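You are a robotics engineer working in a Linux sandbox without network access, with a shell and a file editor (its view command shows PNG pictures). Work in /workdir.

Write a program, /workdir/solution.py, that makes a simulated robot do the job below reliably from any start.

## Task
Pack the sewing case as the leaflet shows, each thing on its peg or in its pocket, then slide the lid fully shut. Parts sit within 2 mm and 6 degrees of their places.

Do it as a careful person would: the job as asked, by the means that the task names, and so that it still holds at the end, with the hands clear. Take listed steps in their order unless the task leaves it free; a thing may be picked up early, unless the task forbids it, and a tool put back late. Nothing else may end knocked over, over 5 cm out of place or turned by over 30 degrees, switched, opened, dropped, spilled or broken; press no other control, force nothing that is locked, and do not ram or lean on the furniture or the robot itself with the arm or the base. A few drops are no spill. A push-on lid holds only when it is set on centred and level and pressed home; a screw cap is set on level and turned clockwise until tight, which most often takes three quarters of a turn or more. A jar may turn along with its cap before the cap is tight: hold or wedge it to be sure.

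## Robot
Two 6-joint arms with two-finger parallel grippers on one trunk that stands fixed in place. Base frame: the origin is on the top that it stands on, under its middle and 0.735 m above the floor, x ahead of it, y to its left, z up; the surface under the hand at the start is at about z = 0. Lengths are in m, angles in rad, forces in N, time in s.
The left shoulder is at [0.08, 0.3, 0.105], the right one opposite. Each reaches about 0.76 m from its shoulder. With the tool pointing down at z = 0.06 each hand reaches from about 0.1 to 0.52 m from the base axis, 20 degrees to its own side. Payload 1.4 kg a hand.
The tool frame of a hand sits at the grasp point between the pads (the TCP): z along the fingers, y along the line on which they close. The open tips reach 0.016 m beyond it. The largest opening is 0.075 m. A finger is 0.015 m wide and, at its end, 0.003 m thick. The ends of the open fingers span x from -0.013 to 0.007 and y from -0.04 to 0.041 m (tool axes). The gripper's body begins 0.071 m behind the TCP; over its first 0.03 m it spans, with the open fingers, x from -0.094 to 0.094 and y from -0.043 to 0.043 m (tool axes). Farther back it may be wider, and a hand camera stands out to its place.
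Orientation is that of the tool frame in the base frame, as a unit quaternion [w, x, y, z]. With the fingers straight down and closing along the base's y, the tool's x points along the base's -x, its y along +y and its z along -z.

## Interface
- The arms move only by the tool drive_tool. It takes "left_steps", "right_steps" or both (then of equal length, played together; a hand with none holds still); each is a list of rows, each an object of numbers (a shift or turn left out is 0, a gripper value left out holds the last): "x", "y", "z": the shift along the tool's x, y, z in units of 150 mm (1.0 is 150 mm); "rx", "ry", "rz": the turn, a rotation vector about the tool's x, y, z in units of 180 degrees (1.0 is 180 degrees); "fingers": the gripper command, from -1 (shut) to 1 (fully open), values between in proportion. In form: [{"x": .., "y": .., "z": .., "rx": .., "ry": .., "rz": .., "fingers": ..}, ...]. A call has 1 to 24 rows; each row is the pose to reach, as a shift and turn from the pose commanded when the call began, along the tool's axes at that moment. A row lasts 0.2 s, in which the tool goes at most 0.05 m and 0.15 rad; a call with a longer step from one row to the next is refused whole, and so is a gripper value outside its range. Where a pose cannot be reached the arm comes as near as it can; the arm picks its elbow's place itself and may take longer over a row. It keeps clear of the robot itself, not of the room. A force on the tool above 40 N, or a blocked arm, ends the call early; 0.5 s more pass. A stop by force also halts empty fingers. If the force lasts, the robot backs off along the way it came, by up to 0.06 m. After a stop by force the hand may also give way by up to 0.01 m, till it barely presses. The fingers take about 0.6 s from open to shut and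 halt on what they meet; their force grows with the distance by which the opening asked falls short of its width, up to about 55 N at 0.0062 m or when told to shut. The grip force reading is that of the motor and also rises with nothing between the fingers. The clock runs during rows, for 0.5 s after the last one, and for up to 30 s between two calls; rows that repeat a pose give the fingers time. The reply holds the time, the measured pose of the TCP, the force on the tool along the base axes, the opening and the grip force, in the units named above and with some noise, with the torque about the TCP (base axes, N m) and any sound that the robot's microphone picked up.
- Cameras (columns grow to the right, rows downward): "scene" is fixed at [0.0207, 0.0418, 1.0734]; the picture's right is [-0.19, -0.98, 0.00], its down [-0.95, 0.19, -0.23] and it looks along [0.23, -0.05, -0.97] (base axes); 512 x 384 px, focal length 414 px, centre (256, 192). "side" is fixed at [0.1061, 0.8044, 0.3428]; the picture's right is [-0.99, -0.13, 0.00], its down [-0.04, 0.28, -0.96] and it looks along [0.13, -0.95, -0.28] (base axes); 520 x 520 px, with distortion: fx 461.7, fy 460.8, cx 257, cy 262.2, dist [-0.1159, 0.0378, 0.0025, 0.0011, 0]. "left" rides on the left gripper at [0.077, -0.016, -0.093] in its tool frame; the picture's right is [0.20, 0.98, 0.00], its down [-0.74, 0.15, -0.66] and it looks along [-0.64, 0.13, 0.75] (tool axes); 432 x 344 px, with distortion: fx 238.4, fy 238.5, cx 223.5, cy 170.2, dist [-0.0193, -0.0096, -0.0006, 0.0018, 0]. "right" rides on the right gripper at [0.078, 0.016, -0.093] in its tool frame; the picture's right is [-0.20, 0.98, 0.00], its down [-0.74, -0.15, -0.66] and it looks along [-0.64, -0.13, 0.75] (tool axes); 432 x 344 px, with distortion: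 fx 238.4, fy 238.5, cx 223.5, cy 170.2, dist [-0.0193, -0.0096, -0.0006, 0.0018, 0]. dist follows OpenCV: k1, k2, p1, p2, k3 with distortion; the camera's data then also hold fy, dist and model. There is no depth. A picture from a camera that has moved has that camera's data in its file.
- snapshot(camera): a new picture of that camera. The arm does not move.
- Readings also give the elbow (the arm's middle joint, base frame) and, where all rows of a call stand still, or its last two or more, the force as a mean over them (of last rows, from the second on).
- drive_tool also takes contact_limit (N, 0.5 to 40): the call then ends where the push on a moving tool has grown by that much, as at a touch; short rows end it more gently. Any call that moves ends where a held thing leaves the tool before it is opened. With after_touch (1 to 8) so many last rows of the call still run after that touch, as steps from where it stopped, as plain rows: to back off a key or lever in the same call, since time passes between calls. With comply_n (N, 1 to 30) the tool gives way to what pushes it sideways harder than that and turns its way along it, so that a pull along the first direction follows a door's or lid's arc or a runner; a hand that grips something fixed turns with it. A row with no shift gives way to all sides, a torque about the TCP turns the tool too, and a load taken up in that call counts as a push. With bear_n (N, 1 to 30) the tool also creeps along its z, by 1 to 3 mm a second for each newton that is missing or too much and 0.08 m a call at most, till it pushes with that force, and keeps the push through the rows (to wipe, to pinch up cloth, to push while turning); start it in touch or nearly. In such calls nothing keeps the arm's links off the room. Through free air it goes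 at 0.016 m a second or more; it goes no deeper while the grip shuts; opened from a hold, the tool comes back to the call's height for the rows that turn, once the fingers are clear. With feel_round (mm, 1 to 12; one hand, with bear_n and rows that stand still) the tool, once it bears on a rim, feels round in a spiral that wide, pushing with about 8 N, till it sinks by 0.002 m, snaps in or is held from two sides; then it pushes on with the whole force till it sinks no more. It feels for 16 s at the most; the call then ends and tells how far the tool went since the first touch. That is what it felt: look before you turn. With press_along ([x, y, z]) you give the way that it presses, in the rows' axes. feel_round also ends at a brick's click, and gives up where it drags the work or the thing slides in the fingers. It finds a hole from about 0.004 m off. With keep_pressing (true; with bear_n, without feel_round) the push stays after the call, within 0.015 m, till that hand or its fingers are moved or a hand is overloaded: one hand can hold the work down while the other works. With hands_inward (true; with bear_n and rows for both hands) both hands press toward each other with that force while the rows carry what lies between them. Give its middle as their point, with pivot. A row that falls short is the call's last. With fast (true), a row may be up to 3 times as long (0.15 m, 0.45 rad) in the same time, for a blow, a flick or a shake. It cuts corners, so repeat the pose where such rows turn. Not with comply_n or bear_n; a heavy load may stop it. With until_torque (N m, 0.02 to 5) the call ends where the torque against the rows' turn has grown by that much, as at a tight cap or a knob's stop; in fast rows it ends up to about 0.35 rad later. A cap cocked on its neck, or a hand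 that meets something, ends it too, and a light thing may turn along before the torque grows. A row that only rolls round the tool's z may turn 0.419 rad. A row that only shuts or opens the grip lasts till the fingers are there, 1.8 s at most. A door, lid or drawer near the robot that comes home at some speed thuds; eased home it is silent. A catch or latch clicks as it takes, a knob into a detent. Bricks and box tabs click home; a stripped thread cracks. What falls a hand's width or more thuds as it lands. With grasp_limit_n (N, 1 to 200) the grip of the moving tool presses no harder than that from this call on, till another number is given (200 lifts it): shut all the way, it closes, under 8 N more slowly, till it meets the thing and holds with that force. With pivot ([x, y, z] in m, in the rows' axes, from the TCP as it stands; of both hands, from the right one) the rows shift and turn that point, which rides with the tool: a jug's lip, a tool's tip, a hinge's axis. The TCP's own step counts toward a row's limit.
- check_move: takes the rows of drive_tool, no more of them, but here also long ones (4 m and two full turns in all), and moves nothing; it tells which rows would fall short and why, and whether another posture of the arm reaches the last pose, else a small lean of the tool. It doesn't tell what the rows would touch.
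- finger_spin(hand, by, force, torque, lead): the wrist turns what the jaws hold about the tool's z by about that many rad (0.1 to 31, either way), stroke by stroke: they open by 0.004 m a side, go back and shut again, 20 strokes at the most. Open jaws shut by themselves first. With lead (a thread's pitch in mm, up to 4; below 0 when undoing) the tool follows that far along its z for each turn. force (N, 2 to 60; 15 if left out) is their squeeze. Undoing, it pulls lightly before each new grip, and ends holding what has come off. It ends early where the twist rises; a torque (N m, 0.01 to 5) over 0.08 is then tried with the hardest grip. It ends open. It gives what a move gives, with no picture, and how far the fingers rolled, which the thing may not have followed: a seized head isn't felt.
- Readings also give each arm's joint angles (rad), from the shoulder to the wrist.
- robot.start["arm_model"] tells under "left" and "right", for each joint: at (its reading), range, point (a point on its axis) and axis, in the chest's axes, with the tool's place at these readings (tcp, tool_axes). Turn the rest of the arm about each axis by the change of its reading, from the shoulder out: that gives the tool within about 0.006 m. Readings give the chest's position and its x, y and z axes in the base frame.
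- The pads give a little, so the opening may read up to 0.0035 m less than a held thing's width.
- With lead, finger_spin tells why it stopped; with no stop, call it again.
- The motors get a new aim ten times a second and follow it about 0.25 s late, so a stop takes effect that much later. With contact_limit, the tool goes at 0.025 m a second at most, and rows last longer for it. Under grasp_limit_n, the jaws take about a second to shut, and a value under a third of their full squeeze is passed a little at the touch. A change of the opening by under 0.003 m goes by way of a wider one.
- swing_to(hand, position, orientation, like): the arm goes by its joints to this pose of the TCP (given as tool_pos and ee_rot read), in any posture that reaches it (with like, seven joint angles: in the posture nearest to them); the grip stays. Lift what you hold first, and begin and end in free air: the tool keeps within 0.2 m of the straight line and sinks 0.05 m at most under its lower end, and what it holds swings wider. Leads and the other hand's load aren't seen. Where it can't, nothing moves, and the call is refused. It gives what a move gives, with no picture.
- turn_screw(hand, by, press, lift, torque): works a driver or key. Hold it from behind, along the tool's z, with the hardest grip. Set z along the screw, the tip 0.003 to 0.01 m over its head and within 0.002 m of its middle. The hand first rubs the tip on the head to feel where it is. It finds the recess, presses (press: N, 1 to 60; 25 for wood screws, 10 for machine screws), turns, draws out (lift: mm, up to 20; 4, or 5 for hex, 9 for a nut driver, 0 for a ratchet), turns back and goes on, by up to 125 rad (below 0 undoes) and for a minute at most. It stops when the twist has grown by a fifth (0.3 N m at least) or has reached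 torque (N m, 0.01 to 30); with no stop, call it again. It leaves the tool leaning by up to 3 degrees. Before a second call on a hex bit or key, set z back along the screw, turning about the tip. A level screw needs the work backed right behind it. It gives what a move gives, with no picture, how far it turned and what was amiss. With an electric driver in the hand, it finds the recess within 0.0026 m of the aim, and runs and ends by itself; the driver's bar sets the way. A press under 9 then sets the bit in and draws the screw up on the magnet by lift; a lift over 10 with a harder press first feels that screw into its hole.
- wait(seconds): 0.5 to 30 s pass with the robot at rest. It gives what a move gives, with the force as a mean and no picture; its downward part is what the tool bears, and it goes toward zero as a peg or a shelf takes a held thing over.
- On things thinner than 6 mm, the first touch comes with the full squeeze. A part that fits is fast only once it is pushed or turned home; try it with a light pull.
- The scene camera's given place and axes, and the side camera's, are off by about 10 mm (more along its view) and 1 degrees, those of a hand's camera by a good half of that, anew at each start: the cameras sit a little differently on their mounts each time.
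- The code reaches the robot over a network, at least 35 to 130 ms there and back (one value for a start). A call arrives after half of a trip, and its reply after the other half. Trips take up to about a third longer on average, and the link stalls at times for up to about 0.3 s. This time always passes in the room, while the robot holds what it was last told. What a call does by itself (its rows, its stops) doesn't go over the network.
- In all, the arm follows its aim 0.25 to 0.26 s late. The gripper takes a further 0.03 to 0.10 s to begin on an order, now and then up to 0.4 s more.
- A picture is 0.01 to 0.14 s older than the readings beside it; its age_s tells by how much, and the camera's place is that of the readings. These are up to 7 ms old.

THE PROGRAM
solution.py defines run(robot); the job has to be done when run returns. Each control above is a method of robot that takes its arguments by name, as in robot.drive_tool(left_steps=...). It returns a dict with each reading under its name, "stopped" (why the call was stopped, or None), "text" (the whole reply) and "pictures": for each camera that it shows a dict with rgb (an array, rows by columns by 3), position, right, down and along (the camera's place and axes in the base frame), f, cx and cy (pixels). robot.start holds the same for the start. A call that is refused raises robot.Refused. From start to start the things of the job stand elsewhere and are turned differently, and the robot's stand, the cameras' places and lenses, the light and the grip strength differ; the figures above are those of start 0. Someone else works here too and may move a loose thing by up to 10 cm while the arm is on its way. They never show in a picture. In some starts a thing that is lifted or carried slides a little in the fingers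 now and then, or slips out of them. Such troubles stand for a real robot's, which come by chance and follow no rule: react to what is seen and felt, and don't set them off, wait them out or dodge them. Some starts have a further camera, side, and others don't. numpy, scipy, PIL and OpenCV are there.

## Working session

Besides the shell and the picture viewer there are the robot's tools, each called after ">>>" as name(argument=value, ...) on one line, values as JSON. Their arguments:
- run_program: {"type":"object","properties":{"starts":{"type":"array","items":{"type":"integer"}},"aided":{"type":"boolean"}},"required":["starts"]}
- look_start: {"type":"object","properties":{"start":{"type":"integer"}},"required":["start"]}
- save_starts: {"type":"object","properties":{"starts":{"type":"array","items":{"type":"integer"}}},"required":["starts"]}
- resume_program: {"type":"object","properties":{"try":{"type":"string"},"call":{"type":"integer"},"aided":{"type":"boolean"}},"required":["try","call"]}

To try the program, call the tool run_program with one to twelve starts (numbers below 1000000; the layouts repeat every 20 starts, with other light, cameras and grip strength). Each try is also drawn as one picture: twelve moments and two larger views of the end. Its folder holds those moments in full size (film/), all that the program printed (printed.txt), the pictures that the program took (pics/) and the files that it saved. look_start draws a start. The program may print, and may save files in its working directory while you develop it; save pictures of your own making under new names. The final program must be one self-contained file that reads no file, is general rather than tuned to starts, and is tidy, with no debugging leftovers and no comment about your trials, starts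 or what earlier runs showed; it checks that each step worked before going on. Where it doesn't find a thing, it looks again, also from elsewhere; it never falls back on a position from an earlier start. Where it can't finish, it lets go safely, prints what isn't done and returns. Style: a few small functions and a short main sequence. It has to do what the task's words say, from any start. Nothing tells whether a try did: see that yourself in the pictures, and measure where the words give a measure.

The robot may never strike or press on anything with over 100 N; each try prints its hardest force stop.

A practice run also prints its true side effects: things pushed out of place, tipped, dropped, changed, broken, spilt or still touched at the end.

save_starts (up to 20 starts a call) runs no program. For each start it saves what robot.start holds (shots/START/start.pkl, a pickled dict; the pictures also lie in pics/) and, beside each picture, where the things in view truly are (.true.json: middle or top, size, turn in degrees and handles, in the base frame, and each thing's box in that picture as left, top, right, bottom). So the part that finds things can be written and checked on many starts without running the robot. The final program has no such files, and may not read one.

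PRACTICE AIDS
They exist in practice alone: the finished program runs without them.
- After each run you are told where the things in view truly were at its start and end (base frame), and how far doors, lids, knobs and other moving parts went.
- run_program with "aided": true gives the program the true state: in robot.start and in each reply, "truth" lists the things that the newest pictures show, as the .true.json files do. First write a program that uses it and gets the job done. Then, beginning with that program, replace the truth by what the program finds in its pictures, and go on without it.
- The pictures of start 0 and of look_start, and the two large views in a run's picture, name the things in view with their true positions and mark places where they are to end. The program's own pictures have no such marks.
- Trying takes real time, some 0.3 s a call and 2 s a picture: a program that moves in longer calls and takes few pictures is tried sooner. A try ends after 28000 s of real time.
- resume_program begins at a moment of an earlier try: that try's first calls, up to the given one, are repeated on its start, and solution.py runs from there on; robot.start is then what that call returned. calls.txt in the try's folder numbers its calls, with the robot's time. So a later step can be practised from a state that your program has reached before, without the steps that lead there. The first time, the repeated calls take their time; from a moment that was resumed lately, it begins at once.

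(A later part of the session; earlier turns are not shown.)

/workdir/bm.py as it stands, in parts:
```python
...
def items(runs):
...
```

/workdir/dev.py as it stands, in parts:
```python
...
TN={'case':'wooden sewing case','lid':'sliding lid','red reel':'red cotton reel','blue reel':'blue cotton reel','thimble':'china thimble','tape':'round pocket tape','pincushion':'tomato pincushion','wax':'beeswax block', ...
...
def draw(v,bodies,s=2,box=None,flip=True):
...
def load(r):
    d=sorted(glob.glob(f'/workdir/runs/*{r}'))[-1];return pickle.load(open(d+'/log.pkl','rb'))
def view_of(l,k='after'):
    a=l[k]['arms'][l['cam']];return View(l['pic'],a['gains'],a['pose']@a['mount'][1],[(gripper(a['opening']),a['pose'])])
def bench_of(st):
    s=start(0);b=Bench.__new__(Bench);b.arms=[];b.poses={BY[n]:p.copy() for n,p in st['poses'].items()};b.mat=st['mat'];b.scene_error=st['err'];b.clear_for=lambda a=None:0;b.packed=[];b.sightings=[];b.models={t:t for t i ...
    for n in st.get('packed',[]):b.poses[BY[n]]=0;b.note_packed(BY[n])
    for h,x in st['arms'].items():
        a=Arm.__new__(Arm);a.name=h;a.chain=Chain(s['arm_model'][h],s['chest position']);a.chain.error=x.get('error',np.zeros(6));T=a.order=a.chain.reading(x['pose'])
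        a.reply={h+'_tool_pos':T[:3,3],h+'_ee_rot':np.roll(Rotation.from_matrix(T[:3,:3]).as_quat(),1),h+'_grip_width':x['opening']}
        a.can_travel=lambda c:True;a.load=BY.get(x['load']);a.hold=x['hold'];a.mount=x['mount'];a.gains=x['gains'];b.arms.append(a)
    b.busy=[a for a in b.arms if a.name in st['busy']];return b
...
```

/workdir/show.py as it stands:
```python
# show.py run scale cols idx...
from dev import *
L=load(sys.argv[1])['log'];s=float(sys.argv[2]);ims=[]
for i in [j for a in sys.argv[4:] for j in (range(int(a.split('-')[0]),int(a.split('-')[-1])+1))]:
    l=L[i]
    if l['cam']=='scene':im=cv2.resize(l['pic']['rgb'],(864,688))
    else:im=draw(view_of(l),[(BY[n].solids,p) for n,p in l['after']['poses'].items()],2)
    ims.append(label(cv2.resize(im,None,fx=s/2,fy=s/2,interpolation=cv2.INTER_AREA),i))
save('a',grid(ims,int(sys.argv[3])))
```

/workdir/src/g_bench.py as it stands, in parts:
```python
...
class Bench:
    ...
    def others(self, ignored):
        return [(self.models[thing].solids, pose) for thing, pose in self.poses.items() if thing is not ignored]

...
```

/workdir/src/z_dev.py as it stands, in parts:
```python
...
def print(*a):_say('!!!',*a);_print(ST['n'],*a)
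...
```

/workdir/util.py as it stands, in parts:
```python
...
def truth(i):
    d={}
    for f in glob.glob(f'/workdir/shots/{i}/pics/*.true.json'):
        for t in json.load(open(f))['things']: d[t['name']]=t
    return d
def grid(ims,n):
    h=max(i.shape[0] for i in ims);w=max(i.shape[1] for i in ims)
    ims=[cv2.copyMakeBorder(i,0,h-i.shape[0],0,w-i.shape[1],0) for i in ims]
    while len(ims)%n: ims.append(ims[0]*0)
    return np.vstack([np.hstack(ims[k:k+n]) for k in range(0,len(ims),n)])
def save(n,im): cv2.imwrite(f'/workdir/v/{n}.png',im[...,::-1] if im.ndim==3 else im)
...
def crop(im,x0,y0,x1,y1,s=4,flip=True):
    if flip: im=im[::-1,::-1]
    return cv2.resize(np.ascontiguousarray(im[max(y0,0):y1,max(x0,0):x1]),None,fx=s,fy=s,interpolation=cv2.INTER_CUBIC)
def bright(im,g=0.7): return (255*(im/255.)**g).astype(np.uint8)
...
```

>>> run_program(starts=[20,10], aided=true)

```text
start 20: the program ran to its end; ended at 872 s after 523 calls; force stops 0; side effects: none; picture: runs/013_start20/film.png
truly, at the start (base frame, m): wooden sewing case middle [0.385, -0.033, 0.035], turned -90.0 degrees; red cotton reel middle [0.38, 0.231, 0.021], turned 157.0 degrees; blue cotton reel middle [0.502, -0.174, 0.021], turned 155.0 degrees; china thimble middle [0.407, 0.167, 0.018], turned 82.0 degrees; tomato pincushion middle [0.185, 0.162, 0.021], turned 155.0 degrees; round pocket tape middle [0.177, -0.328, 0.014], turned 10.0 degrees; beeswax block middle [0.391, 0.307, 0.017], turned -52.0 degrees; green needle case middle [0.25, -0.023, 0.014], turned 177.0 degrees; sliding lid middle [0.328, -0.399, 0.019], turned 91.0 degrees; sewing case project board middle [0.355, -0.063, 0.003], turned -90.0 degrees; sewing case leaflet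 middle [0.643, -0.121, 0.133], turned -90.0 degrees
truly, at the end (base frame, m): wooden sewing case middle [0.309, -0.104, 0.035], turned -91.0 degrees; red cotton reel middle [0.347, -0.033, 0.035], turned 69.0 degrees; tomato pincushion middle [0.33, -0.167, 0.029], turned 172.0 degrees; round pocket tape middle [0.283, -0.04, 0.023], turned 13.0 degrees; beeswax block middle [0.303, -0.104, 0.026], turned -91.0 degrees; green needle case middle [0.262, -0.14, 0.022], turned 26.0 degrees; sliding lid middle [0.308, -0.169, 0.066], turned 88.0 degrees; folded pink t-shirt middle [0.247, 0.745, 0.031], turned -89.0 degrees; folded pink t-shirt middle [0.25, 0.749, 0.01], turned -91.0 degrees; sewing case project board middle [0.355, -0.062, 0.003], turned -90.0 degrees
284 Trying again: the lid is not in its grooves
324 Trying again: the lid is not in its grooves
365 Trying again: the lid is not in its grooves
432 Trying again: the lid is not in its grooves
521 Stopped because the case is nowhere to be seen. Not in place: lid.

start 10: the program ran to its end; ended at 444 s after 269 calls; force stops 0; side effects: none; picture: runs/013_start10/film.png
truly, at the start (base frame, m): wooden sewing case middle [0.39, -0.015, 0.035], turned 0.0 degrees; red cotton reel middle [0.345, 0.291, 0.021], turned -156.0 degrees; blue cotton reel middle [0.2, -0.048, 0.021], turned -91.0 degrees; china thimble middle [0.345, 0.111, 0.018], turned 79.0 degrees; tomato pincushion middle [0.212, 0.185, 0.023], turned 128.0 degrees; round pocket tape middle [0.251, -0.237, 0.017], turned 61.0 degrees; beeswax block middle [0.122, 0.039, 0.014], turned -118.0 degrees; green needle case middle [0.25, 0.03, 0.014], turned 159.0 degrees; sliding lid middle [0.398,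 -0.298, 0.019], turned 105.0 degrees; sewing case project board middle [0.355, -0.01, 0.003], turned -90.0 degrees; sewing case leaflet middle [0.637, -0.059, 0.133], turned -88.0 degrees
truly, at the end (base frame, m): wooden sewing case middle [0.386, -0.066, 0.035], turned 1.0 degrees; red cotton reel middle [0.313, -0.032, 0.035], turned -157.0 degrees; blue cotton reel middle [0.363, -0.031, 0.035], turned -138.0 degrees; china thimble middle [0.405, -0.026, 0.032], turned 81.0 degrees; tomato pincushion middle [0.447, -0.043, 0.029], turned 66.0 degrees; round pocket tape middle [0.323, -0.096, 0.023], turned 77.0 degrees; beeswax block middle [0.386, -0.073, 0.026], turned 1.0 degrees; green needle case middle [0.423, -0.111, 0.022], turned 165.0 degrees; sliding lid middle [0.398, -0.298, 0.019], turned 105.0 degrees; sewing case project board middle [0.355, -0.01, 0.003], turned -90.0 degrees
220 Trying again: no hand can take the needle case
226 Trying again: no hand can take the needle case
232 Trying again: no hand can take the needle case
238 Trying again: no hand can take the needle case
244 Trying again: no hand can take the needle case
250 Trying again: no hand can take the needle case
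256 Trying again: no hand can take the needle case
262 Trying again: no hand can take the needle case
268 Trying again: no hand can take the needle case
268 Stopped because the needle case would not go into its place. Not in place: needle case, lid.
```

```bash
cd /workdir && sed -n '/===== lid/,$p' runs/013_start20/trace.txt | grep -v ' pic ' | cut -c1-110 | head -52; grep -E 'work_in|seated|=====' runs/013_start20/trace.txt | cut -c1-80 | tr '\n' ';'; grep -A3 '===== lid' runs/013_start20/trace.txt | head -0;  sed -n '/===== lid/,$p' runs/013_start20/trace.txt | grep ' pic ' | head -24 | tr '\n' ';'
```

```text
262 ===== lid cpu 60
262 cal [-1.7  1.2 -1.3  1.1 -0.1 -1.2] [ 2.  -0.8  1.4 -4.8  1.6  2.7] [396.2 -26.5   6.4] h-88 t0.2
263  grip right [ 335.  -392.9   22.7] h-147 t10.0
265   track lid True 0.69 [ 342.5 -392.6   15.8] h92 t1.1
266  grip right [ 341.1 -393.4   25.7] h-148 t10.0
269    settle 1 [ 0.  -0.5 -0.3]
270  took lid w 21.1 [-1.2 -0.8  8.4] axis [-9.7  0.1]
271     glide miss [ 0.3 -1.4 -1.4] [-0.7  0.2 -0.2] F [2.5, 0.0, -1.1]
273   held 0.59 [-1.9 -0.4  7.8] axis [-10.8   0.3]
273   track case False 0.49 [396.2 -26.5   6.4] h-88 t0.2
273   spot case False 0.31 [396.2 -26.5   6.4] h-88 t0.2
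273   track case True 0.49 [392.1 -24.7  -0.9] h-88 t0.6
273    LID [211.9  -1.6  28.6] [-0.9  0.2  0.8] gap inf
274     glide miss [ 2.  -1.7 -2.5] [-0.5 -0.1  0.1] F [-3.8, -2.3, -2.5]
275     glide miss [ 0.9 -0.4 -1.5] [-0.4 -0.   0.1] F [-0.8, -0.8, -2.0]
276   held 0.60 [-1.9 -0.4  7.7] axis [-10.8   0.2]
276   track case False 0.49 [392.1 -24.7  -0.9] h-88 t0.6
276   spot case False 0.47 [392.1 -24.7  -0.9] h-88 t0.6
276   track case True 0.49 [391.5 -23.2  -1. ] h-88 t1.2
276    LID [209.3  -3.1  15.3] [-4.4 -0.9  0.6] gap inf
277     glide miss [ 0.7 -0.1 -3. ] [-0.5 -0.1  0.2] F [1.7, 0.0, -1.5]
278   held 0.59 [-2.5 -0.6  8. ] axis [-10.8   0.2]
278   track case False 0.48 [391.5 -23.2  -1. ] h-88 t1.2
278   spot case False 0.49 [391.5 -23.2  -1. ] h-88 t1.2
278   track case True 0.48 [391.3 -23.9  -0.7] h-88 t1.2
278    LID [205.7  -5.3  15.7] [-4.4 -1.6 -0.4] gap inf
279     glide miss [ 0.7 -0.1 -1.6] [-0.1  0.1  0.1] F [1.8, 0.0, 1.9]
280     glide miss [ 0.4 -3.8 -1.5] [-1.1 -0.1  0.3] F [-2.9, -0.4, -1.2]
281     glide miss [-0.4 -3.9  3.9] [-0.9  0.6  0.4] F [2.1, -0.4, 3.5]
282     glide miss [ 3.8 -3.1  1.4] [-0.9  0.7  0.2] F [2.3, -1.4, 3.9]
283     glide miss [23.8  0.4  7.4] [ 0.1 -3.5  0.9] F [-1.6, -9.0, 4.6]
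284   held 0.59 [-1.8 -0.2  7.7] axis [-8.5 -2.8]
284   track case False 0.45 [391.3 -23.9  -0.7] h-88 t1.2
284   spot case False 0.45 [391.3 -23.9  -0.7] h-88 t1.2
284   track case True 0.45 [390.9 -21.9   1.5] h-88 t0.7
284    LID [191.4  -1.    7.5] [ 0.5 -0.5  1.7] gap inf
284 !!! Trying again: the lid is not in its grooves
284  rest [ 399.1 -247.8   35.1] h180 t8.0
286     glide miss [-1.6 -1.  14.6] [0.6 1.6 0.4] F [0.9, -3.2, 9.8]
287     glide miss [-1.7 -0.8 13.6] [0.4 2.  0.3] F [1.0, -3.4, 9.9]
295     glide miss [-1.6 -0.8 19. ] [ 0.7  4.  -0.1] F [0.9, -5.0, 12.1]
298 locate case
301   track case False 0.52 [390.9 -21.9   1.5] h-88 t0.7
301   spot case True 0.52 [396.5 -26.6   3.7] h-88 t0.4
301 locate lid
304   track case False 0.52 [396.5 -26.6   3.7] h-88 t0.4
304   spot case False 0.51 [396.5 -26.6   3.7] h-88 t0.4
304   spot lid True 0.63 [ 403.3 -249.2   40.2] h62 t10.5
304 cal [-1.9  1.4 -1.5  1.2 -0.1 -1.4] [ 1.8 -0.1  0.2 -4.3  1.4  2.6] [399.2 -24.4   6.1] h-88 t0.5
305  grip right [ 401.9 -251.5   49.8] h-165 t16.0
307   track case False 0.46 [399.2 -24.4   6.1] h-88 t0.5
307   track lid True 0.68 [ 405.5 -247.1   44.1] h62 t10.7
 33 ===== red reel cpu 28; 52  work_in True; 57   seated red reel True 0.60 [ 0.2  0.2 -1.2] h-0 t2.2; 57 ===== blue reel cpu 31; 82  work_in True; 87   seated blue reel True 0.72 [-0.1  0.5 -0.9] h-0 t0.7; 87 ===== thimble cpu 34;111  work_in True;116   seated thimble True 0.79 [-0.2  0.3  0.6] h0 t1.7;116 ===== tape cpu 37;141  work_in True;146   seated tape True 0.72 [ 0.1  0.5 -0.8] h0 t3.6;146 ===== pincushion cpu 41;173  work_in True;178   seated pincushion False 0.59 [-0.3  0.2  2.3] h-0 t0.9;181   seated pincushion True 0.63 [-0.3 -0.1  1.6] h0 t3.8;181 ===== wax cpu 45;201  work_in True;206   seated wax True 0.91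 [0.1 0.2 0. ] h1 t2.2;206 ===== needle case cpu 49;228  work_in True;233   seated needle case False 0.57 [0.7 0.1 7.1] h-0 t3.5;236   seated needle case False 0.46 [ 1.  -0.7  6.5] h0 t4.0;257  work_in True;262   seated needle case True 0.70 [-0.1  0.1  1.5] h0 t0.8;262 ===== lid cpu 60;265 pic 43 right;273 pic 44 right;276 pic 45 right;278 pic 46 right;284 pic 47 right;301 pic 48 right;304 pic 49 right;307 pic 50 right;315 pic 51 right;318 pic 52 right;324 pic 53 right;341 pic 54 right;344 pic 55 right;347 pic 56 right;355 pic 57 right;359 pic 58 right;365 pic 59 right;382 pic 60 right;385 pic 61 right;388 pic 62 right;396 pic 63 right;400 pic 64 right;406 pic 65 right;408 pic 66 right;
```

```bash
cd /workdir && python3 - <<'E'
s=open('show.py').read()
s=s.replace("im=draw(view_of(l),[(BY[n].solids,p) for n,p in l['after']['poses'].items()],2)","im=draw(view_of(l),bench_of(l['after']).others(None),2)")
open('show.py','w').write(s)
E
OMP_NUM_THREADS=1 python3 show.py 013_start20 2 2 46 47 64 66; sed -n '/^315 /,/^433/p' runs/013_start20/trace.txt | grep -E 'LID|glide|!!!|took' | cut -c1-90 | sed -n '1,12p;30,80p'
```

```text
315    LID [207.9   1.1  24.8] [ 0.1  1.6 -0.1] gap inf
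316     glide miss [ 0.2 -1.9 -2.9] [-0.6 -0.3 -0.1] F [-3.0, -1.2, -2.4]
318    LID [207.2  -3.7  14.2] [-4.2 -1.4 -0. ] gap inf
319     glide miss [0.2 1.3 0.3] [0.2 0.1 0. ] F [2.6, -0.6, 1.1]
320     glide miss [ 1.2 -3.7  0.8] [-0.5 -0.   0.2] F [-3.0, -0.7, -0.2]
321     glide miss [ 0.3 -3.4  5.5] [-0.5  0.6  0.2] F [2.9, -0.7, 3.5]
322     glide miss [ 3.2 -2.5  4.5] [-0.4  0.5  0.3] F [0.5, -2.9, 3.9]
323     glide miss [22.   0.3  7.8] [ 0.2 -3.1  0.1] F [0.8, -7.6, 4.3]
324    LID [190.8  -0.1   8.3] [2.  0.6 3.3] gap inf
324 !!! Trying again: the lid is not in its grooves
326     glide miss [-0.2  0.7 17.2] [0.9 2.2 0.3] F [1.2, -3.6, 11.5]
327     glide miss [-0.4  0.7 16.8] [0.9 2.2 0.1] F [-0.7, -3.1, 9.5]
393  took lid w 20.9 [0.9 0.4 8.3] axis [-10.  -0.]
394     glide miss [ 1.3 -1.5 -4.5] [-0.7 -0.1  0.1] F [-1.0, -0.2, -1.4]
396    LID [208.2   2.2  22.7] [-0.1  1.2 -0.3] gap inf
397     glide miss [ 1.   0.2 -3.1] [-0.5  0.1  0.1] F [-4.6, -1.1, -1.4]
400    LID [206.1  -5.1  16. ] [-4.2 -1.   0.1] gap inf
401     glide miss [ 0.4  0.1 -0.1] [0.2 0.2 0. ] F [2.0, -0.6, 1.4]
402     glide miss [ 1.3 -2.9  0.6] [-0.5 -0.   0.1] F [-3.3, 0.1, -1.6]
403     glide miss [-0.4 -1.4  0.1] [-0.5  0.6  0.1] F [3.2, -0.4, 0.4]
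404     glide miss [ 6.1  0.6 -0.4] [-0.2 -0.4 -0.1] F [2.4, -2.0, 1.0]
405     glide miss [7.5 0.3 0.7] [ 0.  -1.1 -0.1] F [-2.0, -3.2, 0.4]
406    LID [175.2   0.5   0.7] [ 0.2 -0.1  0.5] gap 175.2
407     glide miss [34.9 -1.9  5.5] [-0.4 -5.8 -1.1] F [0.0, -9.2, 2.0]
408    LID [168.4  -1.2   6.2] [-0.1 -3.  -0.3] gap 169.3
409     glide miss [33.5 -3.2  6.1] [-1.1 -5.5 -0.9] F [2.7, -8.8, 2.8]
410    LID [168.3  -0.8   6.1] [-0.2 -2.8 -0.3] gap 169.1
411     glide miss [32.7 -4.   6.6] [-1.8 -4.9 -1.1] F [-1.0, -9.5, 0.6]
412    LID [167.8  -0.6   5.7] [-0.3 -2.6 -0. ] gap 168.6
413     glide miss [31.5 -3.6  5.9] [-1.9 -4.6 -0.6] F [-0.6, -8.1, 0.8]
414    LID [166.7  -0.8   5.7] [-0.3 -2.7 -0.1] gap 167.5
428  took lid w 21.1 [-0.9 -0.1  8.5] axis [-20.   0.]
429     glide miss [ 7.5 -2.   0.6] [-0.3 -1.  -0.2] F [-2.3, -2.8, -0.3]
430    LID [118.3  -0.5   0.8] [ 2.2 -0.1  1.1] gap 118.3
431     glide miss [ 7.3 -1.1  1.4] [ 0.2 -0.9  0.6] F [-2.3, -3.9, -1.6]
432    LID [64.4 -0.7 -0.8] [3.4 0.1 0.4] gap inf
432 !!! Trying again: the lid is not in its grooves
434     glide miss [  8.2 -10.9  32.4] [ 0.2 -0.9  0.4] F [-5.8, -4.9, 30.1]
435     glide miss [  8.1 -10.7  32.4] [ 0.2 -0.9  0.4] F [-6.5, -4.7, 28.9]
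443     glide miss [  8.7 -12.3  42.1] [-0.2 -0.6  1. ] F [-6.1, -6.1, 36.5]
521 !!! Stopped because the case is nowhere to be seen. Not in place: lid.
```

View /workdir/v/a.png

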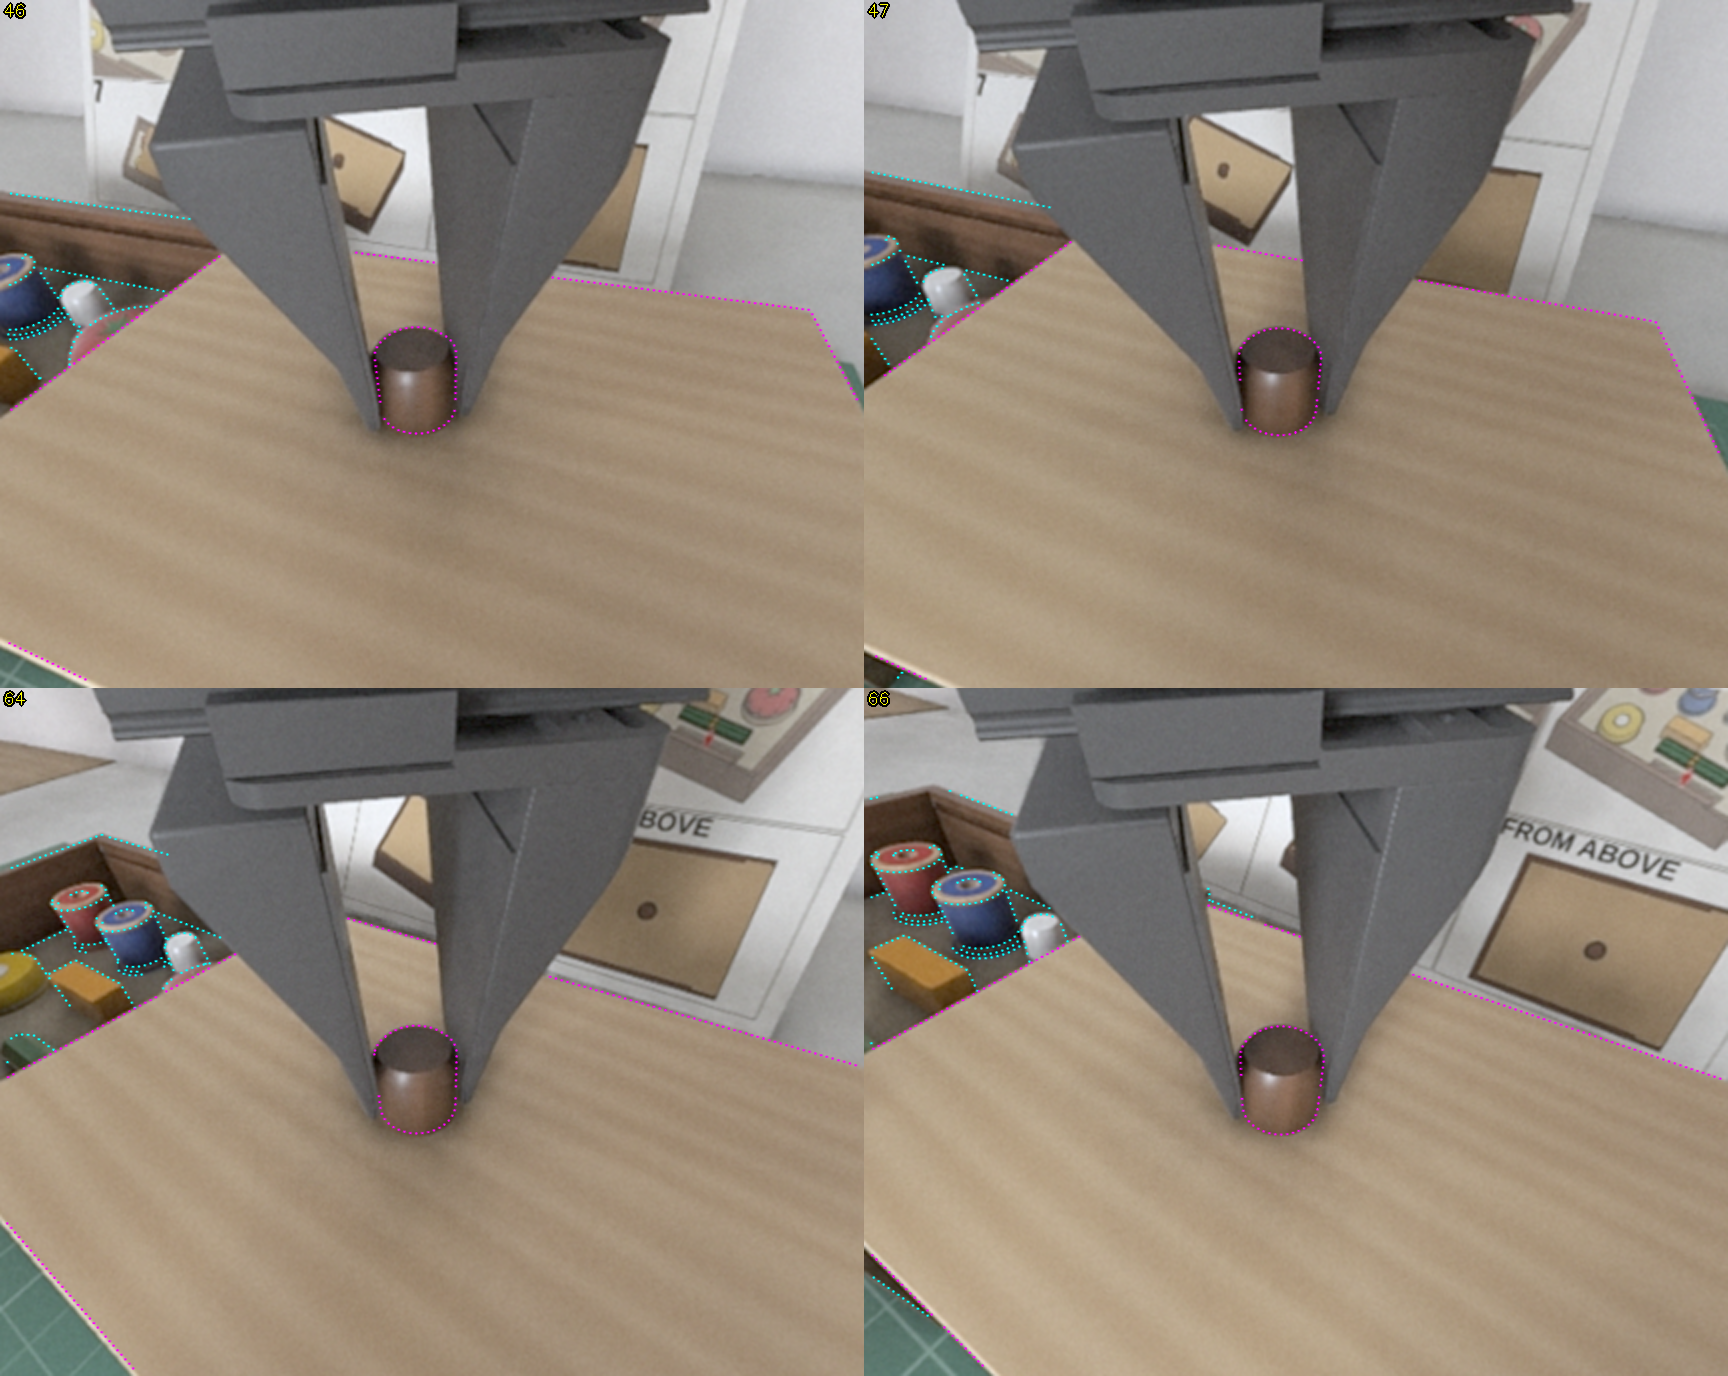

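```bash
cd /workdir && sed -n '/===== needle/,/^236/p' runs/013_start20/trace.txt | cut -c1-100 | grep -v 'track case'; grep -E 'work_in|seated|=====|!!!|spot case' runs/013_start10/trace.txt | cut -c1-70 | head -32| tr '\n' ';'; cat > t.py <<'E'
from plan_test import *
for i in range(20):
    t={**truth(i+20),**truth(i)};l=t.get('sewing case leaflet');m=t['sewing case project board']
    if l:print(i,((np.array(l['centre'])-m['centre'])*1000).round()[:2],l['yaw'],m['yaw'],end='; ')
print(l)
print(truth(17)[TN['wax']],truth(5)[TN['wax']])
E
OMP_NUM_THREADS=1 python3 t.py; OMP_NUM_THREADS=1 python3 show.py 013_start20 1.3 3 35 36 37
```

```text
206 ===== needle case cpu 49
206 cal [-1.7  1.8 -2.4  1.6 -0.2 -1.6] [ 1.7 -0.8  1.4 -4.8  1.6  2.8] [395.4 -25.    6.4] h-89 t0.
207  grip left [260.9 -20.9  23. ] h94 t10.0
209 pic 34 left
209   spot needle case True 0.73 [261.  -23.   17.2] h91 t4.5
210  grip left [260.9 -21.5  30.1] h91 t10.0
213    settle 1 [0.3 0.6 0.1]
214  took needle case w 15.4 [-0.  -0.5 12.8] axis [-9.9  0.1]
216 pic 35 left
216   held 0.78 [ 0.3 -0.3 11.7] axis [-10.5   0.5]
222    settle 4 [-0.4 -0.6 -0.7]
223 pic 36 left
223   held 0.55 [ 0.6 -0.5 11.4] axis [-10.1   0.4]
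226    settle 3 [-0.5 -0.3 -0. ]
227     at [ 0.1  0.2 -1. ] F [2.7, -3.6, 5.7]
228     at [-0.3 -0.1 -1.4] F [-1.0, 0.7, 4.4]
228  work_in True
233 pic 37 left
233   seated needle case False 0.57 [0.7 0.1 7.1] h-0 t3.5
236 pic 38 left
 29 ===== red reel cpu 25; 39   spot case True 0.69 [382.6 -66.1   7.4] h0 t0.6; 47  work_in True; 52   seated red reel True 0.53 [ 0.1 -0.1 -1.1] h-0 t5.0; 52 ===== blue reel cpu 30; 71  work_in True; 76   seated blue reel True 0.62 [ 0.5 -0.4 -1.1] h0 t1.7; 76 ===== thimble cpu 34;100  work_in True;105   seated thimble True 0.52 [-0.3 -0.4  0.3] h0 t1.1;105 ===== tape cpu 38;120   spot case True 0.48 [382.7 -70.8   3.7] h0 t0.2;123  work_in True;128   seated tape True 0.74 [ 0.5  0.2 -0.2] h0 t2.7;128 ===== pincushion cpu 45;152  work_in True;157   seated pincushion True 0.62 [0.3 0.4 1.7] h0 t2.0;157 ===== wax cpu 48;177   spot case True 0.54 [384.8 -73.1   7.7] h0 t0.1;184  work_in True;189   seated wax True 0.90 [ 0.1 -0.   0.1] h1 t1.4;189 ===== needle case cpu 55;212  work_in True;217   seated needle case False 0.79 [0.2 0.3 2.9] h-0 t3.6;220   spot case True 0.53 [382.7 -73.3   6.4] h-0 t0.1;220   seated needle case False 0.78 [0.  0.3 2.5] h-0 t0.3;220 !!! Trying again: no hand can take the needle case;223   spot case True 0.54 [382.2 -73.1   7.2] h-0 t0.1;226   spot case True 0.52 [383.1 -75.3   6.1] h-1 t0.1;226 !!! Trying again: no hand can take the needle case;229   spot case True 0.54 [382.5 -73.6   7. ] h-0 t0.1;232   spot case True 0.51 [383.2 -75.1   5.8] h-0 t0.1;0 [288. -58.] -90.0 -90.0; 1 [294.  -4.] -89.0 -91.0; 2 [282. -47.] -90.0 -90.0; 3 [276.  44.] -89.0 -90.0; 4 [280. -13.] -90.0 -90.0; 5 [291.  31.] -92.0 -91.0; 6 [293. -16.] -90.0 -92.0; 7 [285. -13.] -92.0 -90.0; 8 [294. -16.] -88.0 -90.0; 9 [292. -76.] -90.0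 -90.0; 10 [282. -49.] -88.0 -90.0; 11 [292.  23.] -90.0 -90.0; 12 [288. -22.] -90.0 -88.0; 13 [291.  11.] -90.0 -87.0; 14 [292.  10.] -91.0 -90.0; 15 [284.  14.] -90.0 -90.0; 16 [282. -54.] -90.0 -90.0; 17 [283.  20.] -90.0 -88.0; 18 [280.  18.] -92.0 -90.0; 19 [299. -83.] -90.0 -89.0; {'name': 'sewing case leaflet', 'centre': [0.625, -0.146, 0.133], 'size': [0.42, 0.193, 0.265], 'yaw': -90.0, 'tilt': 0, 'foot_top_z': [0.0, 0.265], 'box': [-7, 146, 42, 233]}
{'name': 'beeswax block', 'centre': [0.53, 0.162, 0.014], 'size': [0.044, 0.016, 0.028], 'yaw': -125.0, 'tilt': 0, 'foot_top_z': [0.0, 0.028], 'box': [53, 166, 98, 201]} {'name': 'beeswax block', 'centre': [0.139, 0.218, 0.019], 'size': [0.044, 0.016, 0.028], 'yaw': -129.0, 'tilt': 17, 'foot_top_z': [-0.001, 0.038]}
```

View /workdir/v/a.png

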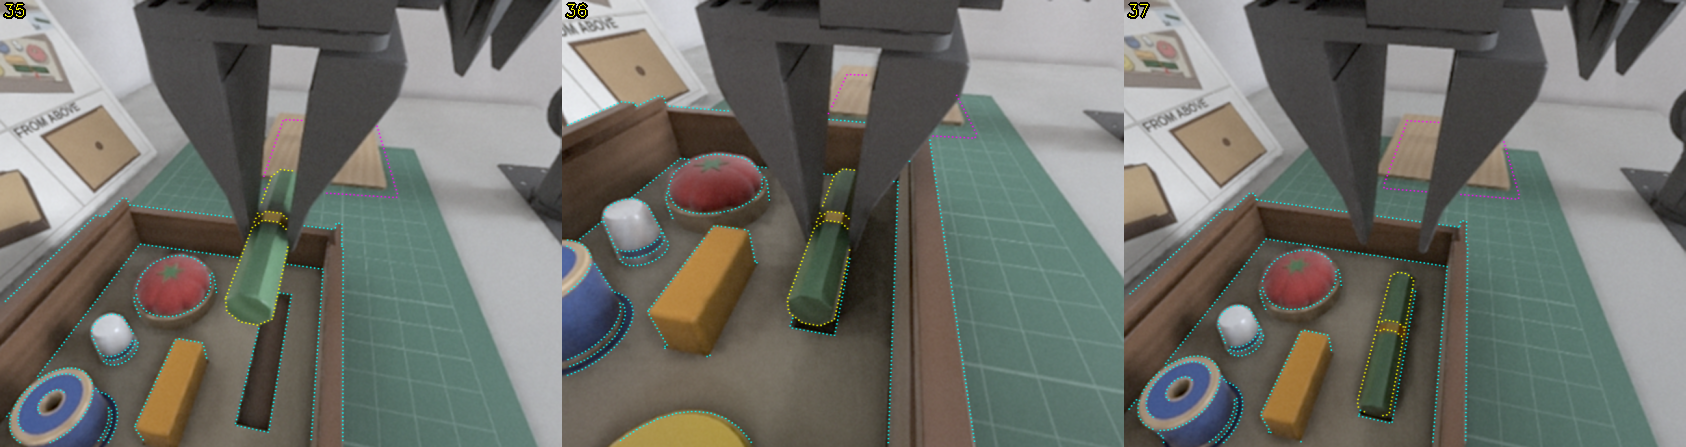

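```bash
cd /workdir && cat > t.py <<'E'
from dev import *
for r,idx in(('013_start20',(34,37,38,39,42)),('013_start10',(-14,-1))):
    L=load(r)['log']
    for i in idx:x=L[i]['truth'][TN['needle case']];print(r,i,{k:x[k] for k in x if k not in('name','box')})
for n in('wax','tape','pincushion','thimble','red reel','case'):x=L[-1]['truth'][TN[n]];print({k:x[k] for k in x if k not in('box',)})
L=load('012_start2')['log'];a=crop(L[73]['pic']['rgb'],40,100,200,280,4);L=load('013_start20')['log'];b=crop(L[37]['pic']['rgb'],120,170,280,344,4);c=crop(L[42]['pic']['rgb'],120,170,280,344,4)
save('a',bright(grid([a,b,c],3)))
E
OMP_NUM_THREADS=1 python3 t.py
```

```text
013_start20 34 {'centre': [0.25, -0.023, 0.014], 'size': [0.016, 0.016, 0.084], 'yaw': 177.0, 'tilt': 90, 'foot_top_z': [0.006, 0.022]}
013_start20 37 {'centre': [0.34, -0.071, 0.025], 'size': [0.016, 0.016, 0.084], 'yaw': -90.0, 'tilt': 86, 'foot_top_z': [0.014, 0.036]}
013_start20 38 {'centre': [0.34, -0.071, 0.025], 'size': [0.016, 0.016, 0.084], 'yaw': -90.0, 'tilt': 86, 'foot_top_z': [0.014, 0.036]}
013_start20 39 {'centre': [0.34, -0.071, 0.025], 'size': [0.016, 0.016, 0.084], 'yaw': -90.0, 'tilt': 86, 'foot_top_z': [0.014, 0.036]}
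013_start20 42 {'centre': [0.34, -0.069, 0.022], 'size': [0.016, 0.016, 0.084], 'yaw': 0.0, 'tilt': 90, 'foot_top_z': [0.014, 0.031]}
013_start10 -14 {'centre': [0.423, -0.111, 0.022], 'size': [0.016, 0.016, 0.084], 'yaw': 165.0, 'tilt': 90, 'foot_top_z': [0.014, 0.03]}
013_start10 -1 {'centre': [0.423, -0.111, 0.022], 'size': [0.016, 0.016, 0.084], 'yaw': 165.0, 'tilt': 90, 'foot_top_z': [0.014, 0.03]}
{'name': 'beeswax block', 'centre': [0.386, -0.073, 0.026], 'size': [0.044, 0.016, 0.028], 'yaw': 1.0, 'tilt': 0, 'foot_top_z': [0.012, 0.04]}
{'name': 'round pocket tape', 'centre': [0.323, -0.096, 0.023], 'size': [0.044, 0.044, 0.022], 'yaw': 77.0, 'tilt': 0, 'foot_top_z': [0.012, 0.034]}
{'name': 'tomato pincushion', 'centre': [0.447, -0.043, 0.029], 'size': [0.052, 0.052, 0.033], 'yaw': 66.0, 'tilt': 0, 'foot_top_z': [0.012, 0.045]}
{'name': 'china thimble', 'centre': [0.405, -0.026, 0.032], 'size': [0.02, 0.02, 0.024], 'yaw': 81.0, 'tilt': 0, 'foot_top_z': [0.02, 0.044]}
{'name': 'red cotton reel', 'centre': [0.313, -0.032, 0.035], 'size': [0.03, 0.03, 0.03], 'yaw': -157.0, 'tilt': 0, 'foot_top_z': [0.02, 0.05]}
{'name': 'wooden sewing case', 'centre': [0.386, -0.066, 0.035], 'size': [0.23, 0.166, 0.058], 'yaw': 1.0, 'tilt': 0, 'foot_top_z': [0.006, 0.064]}
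```

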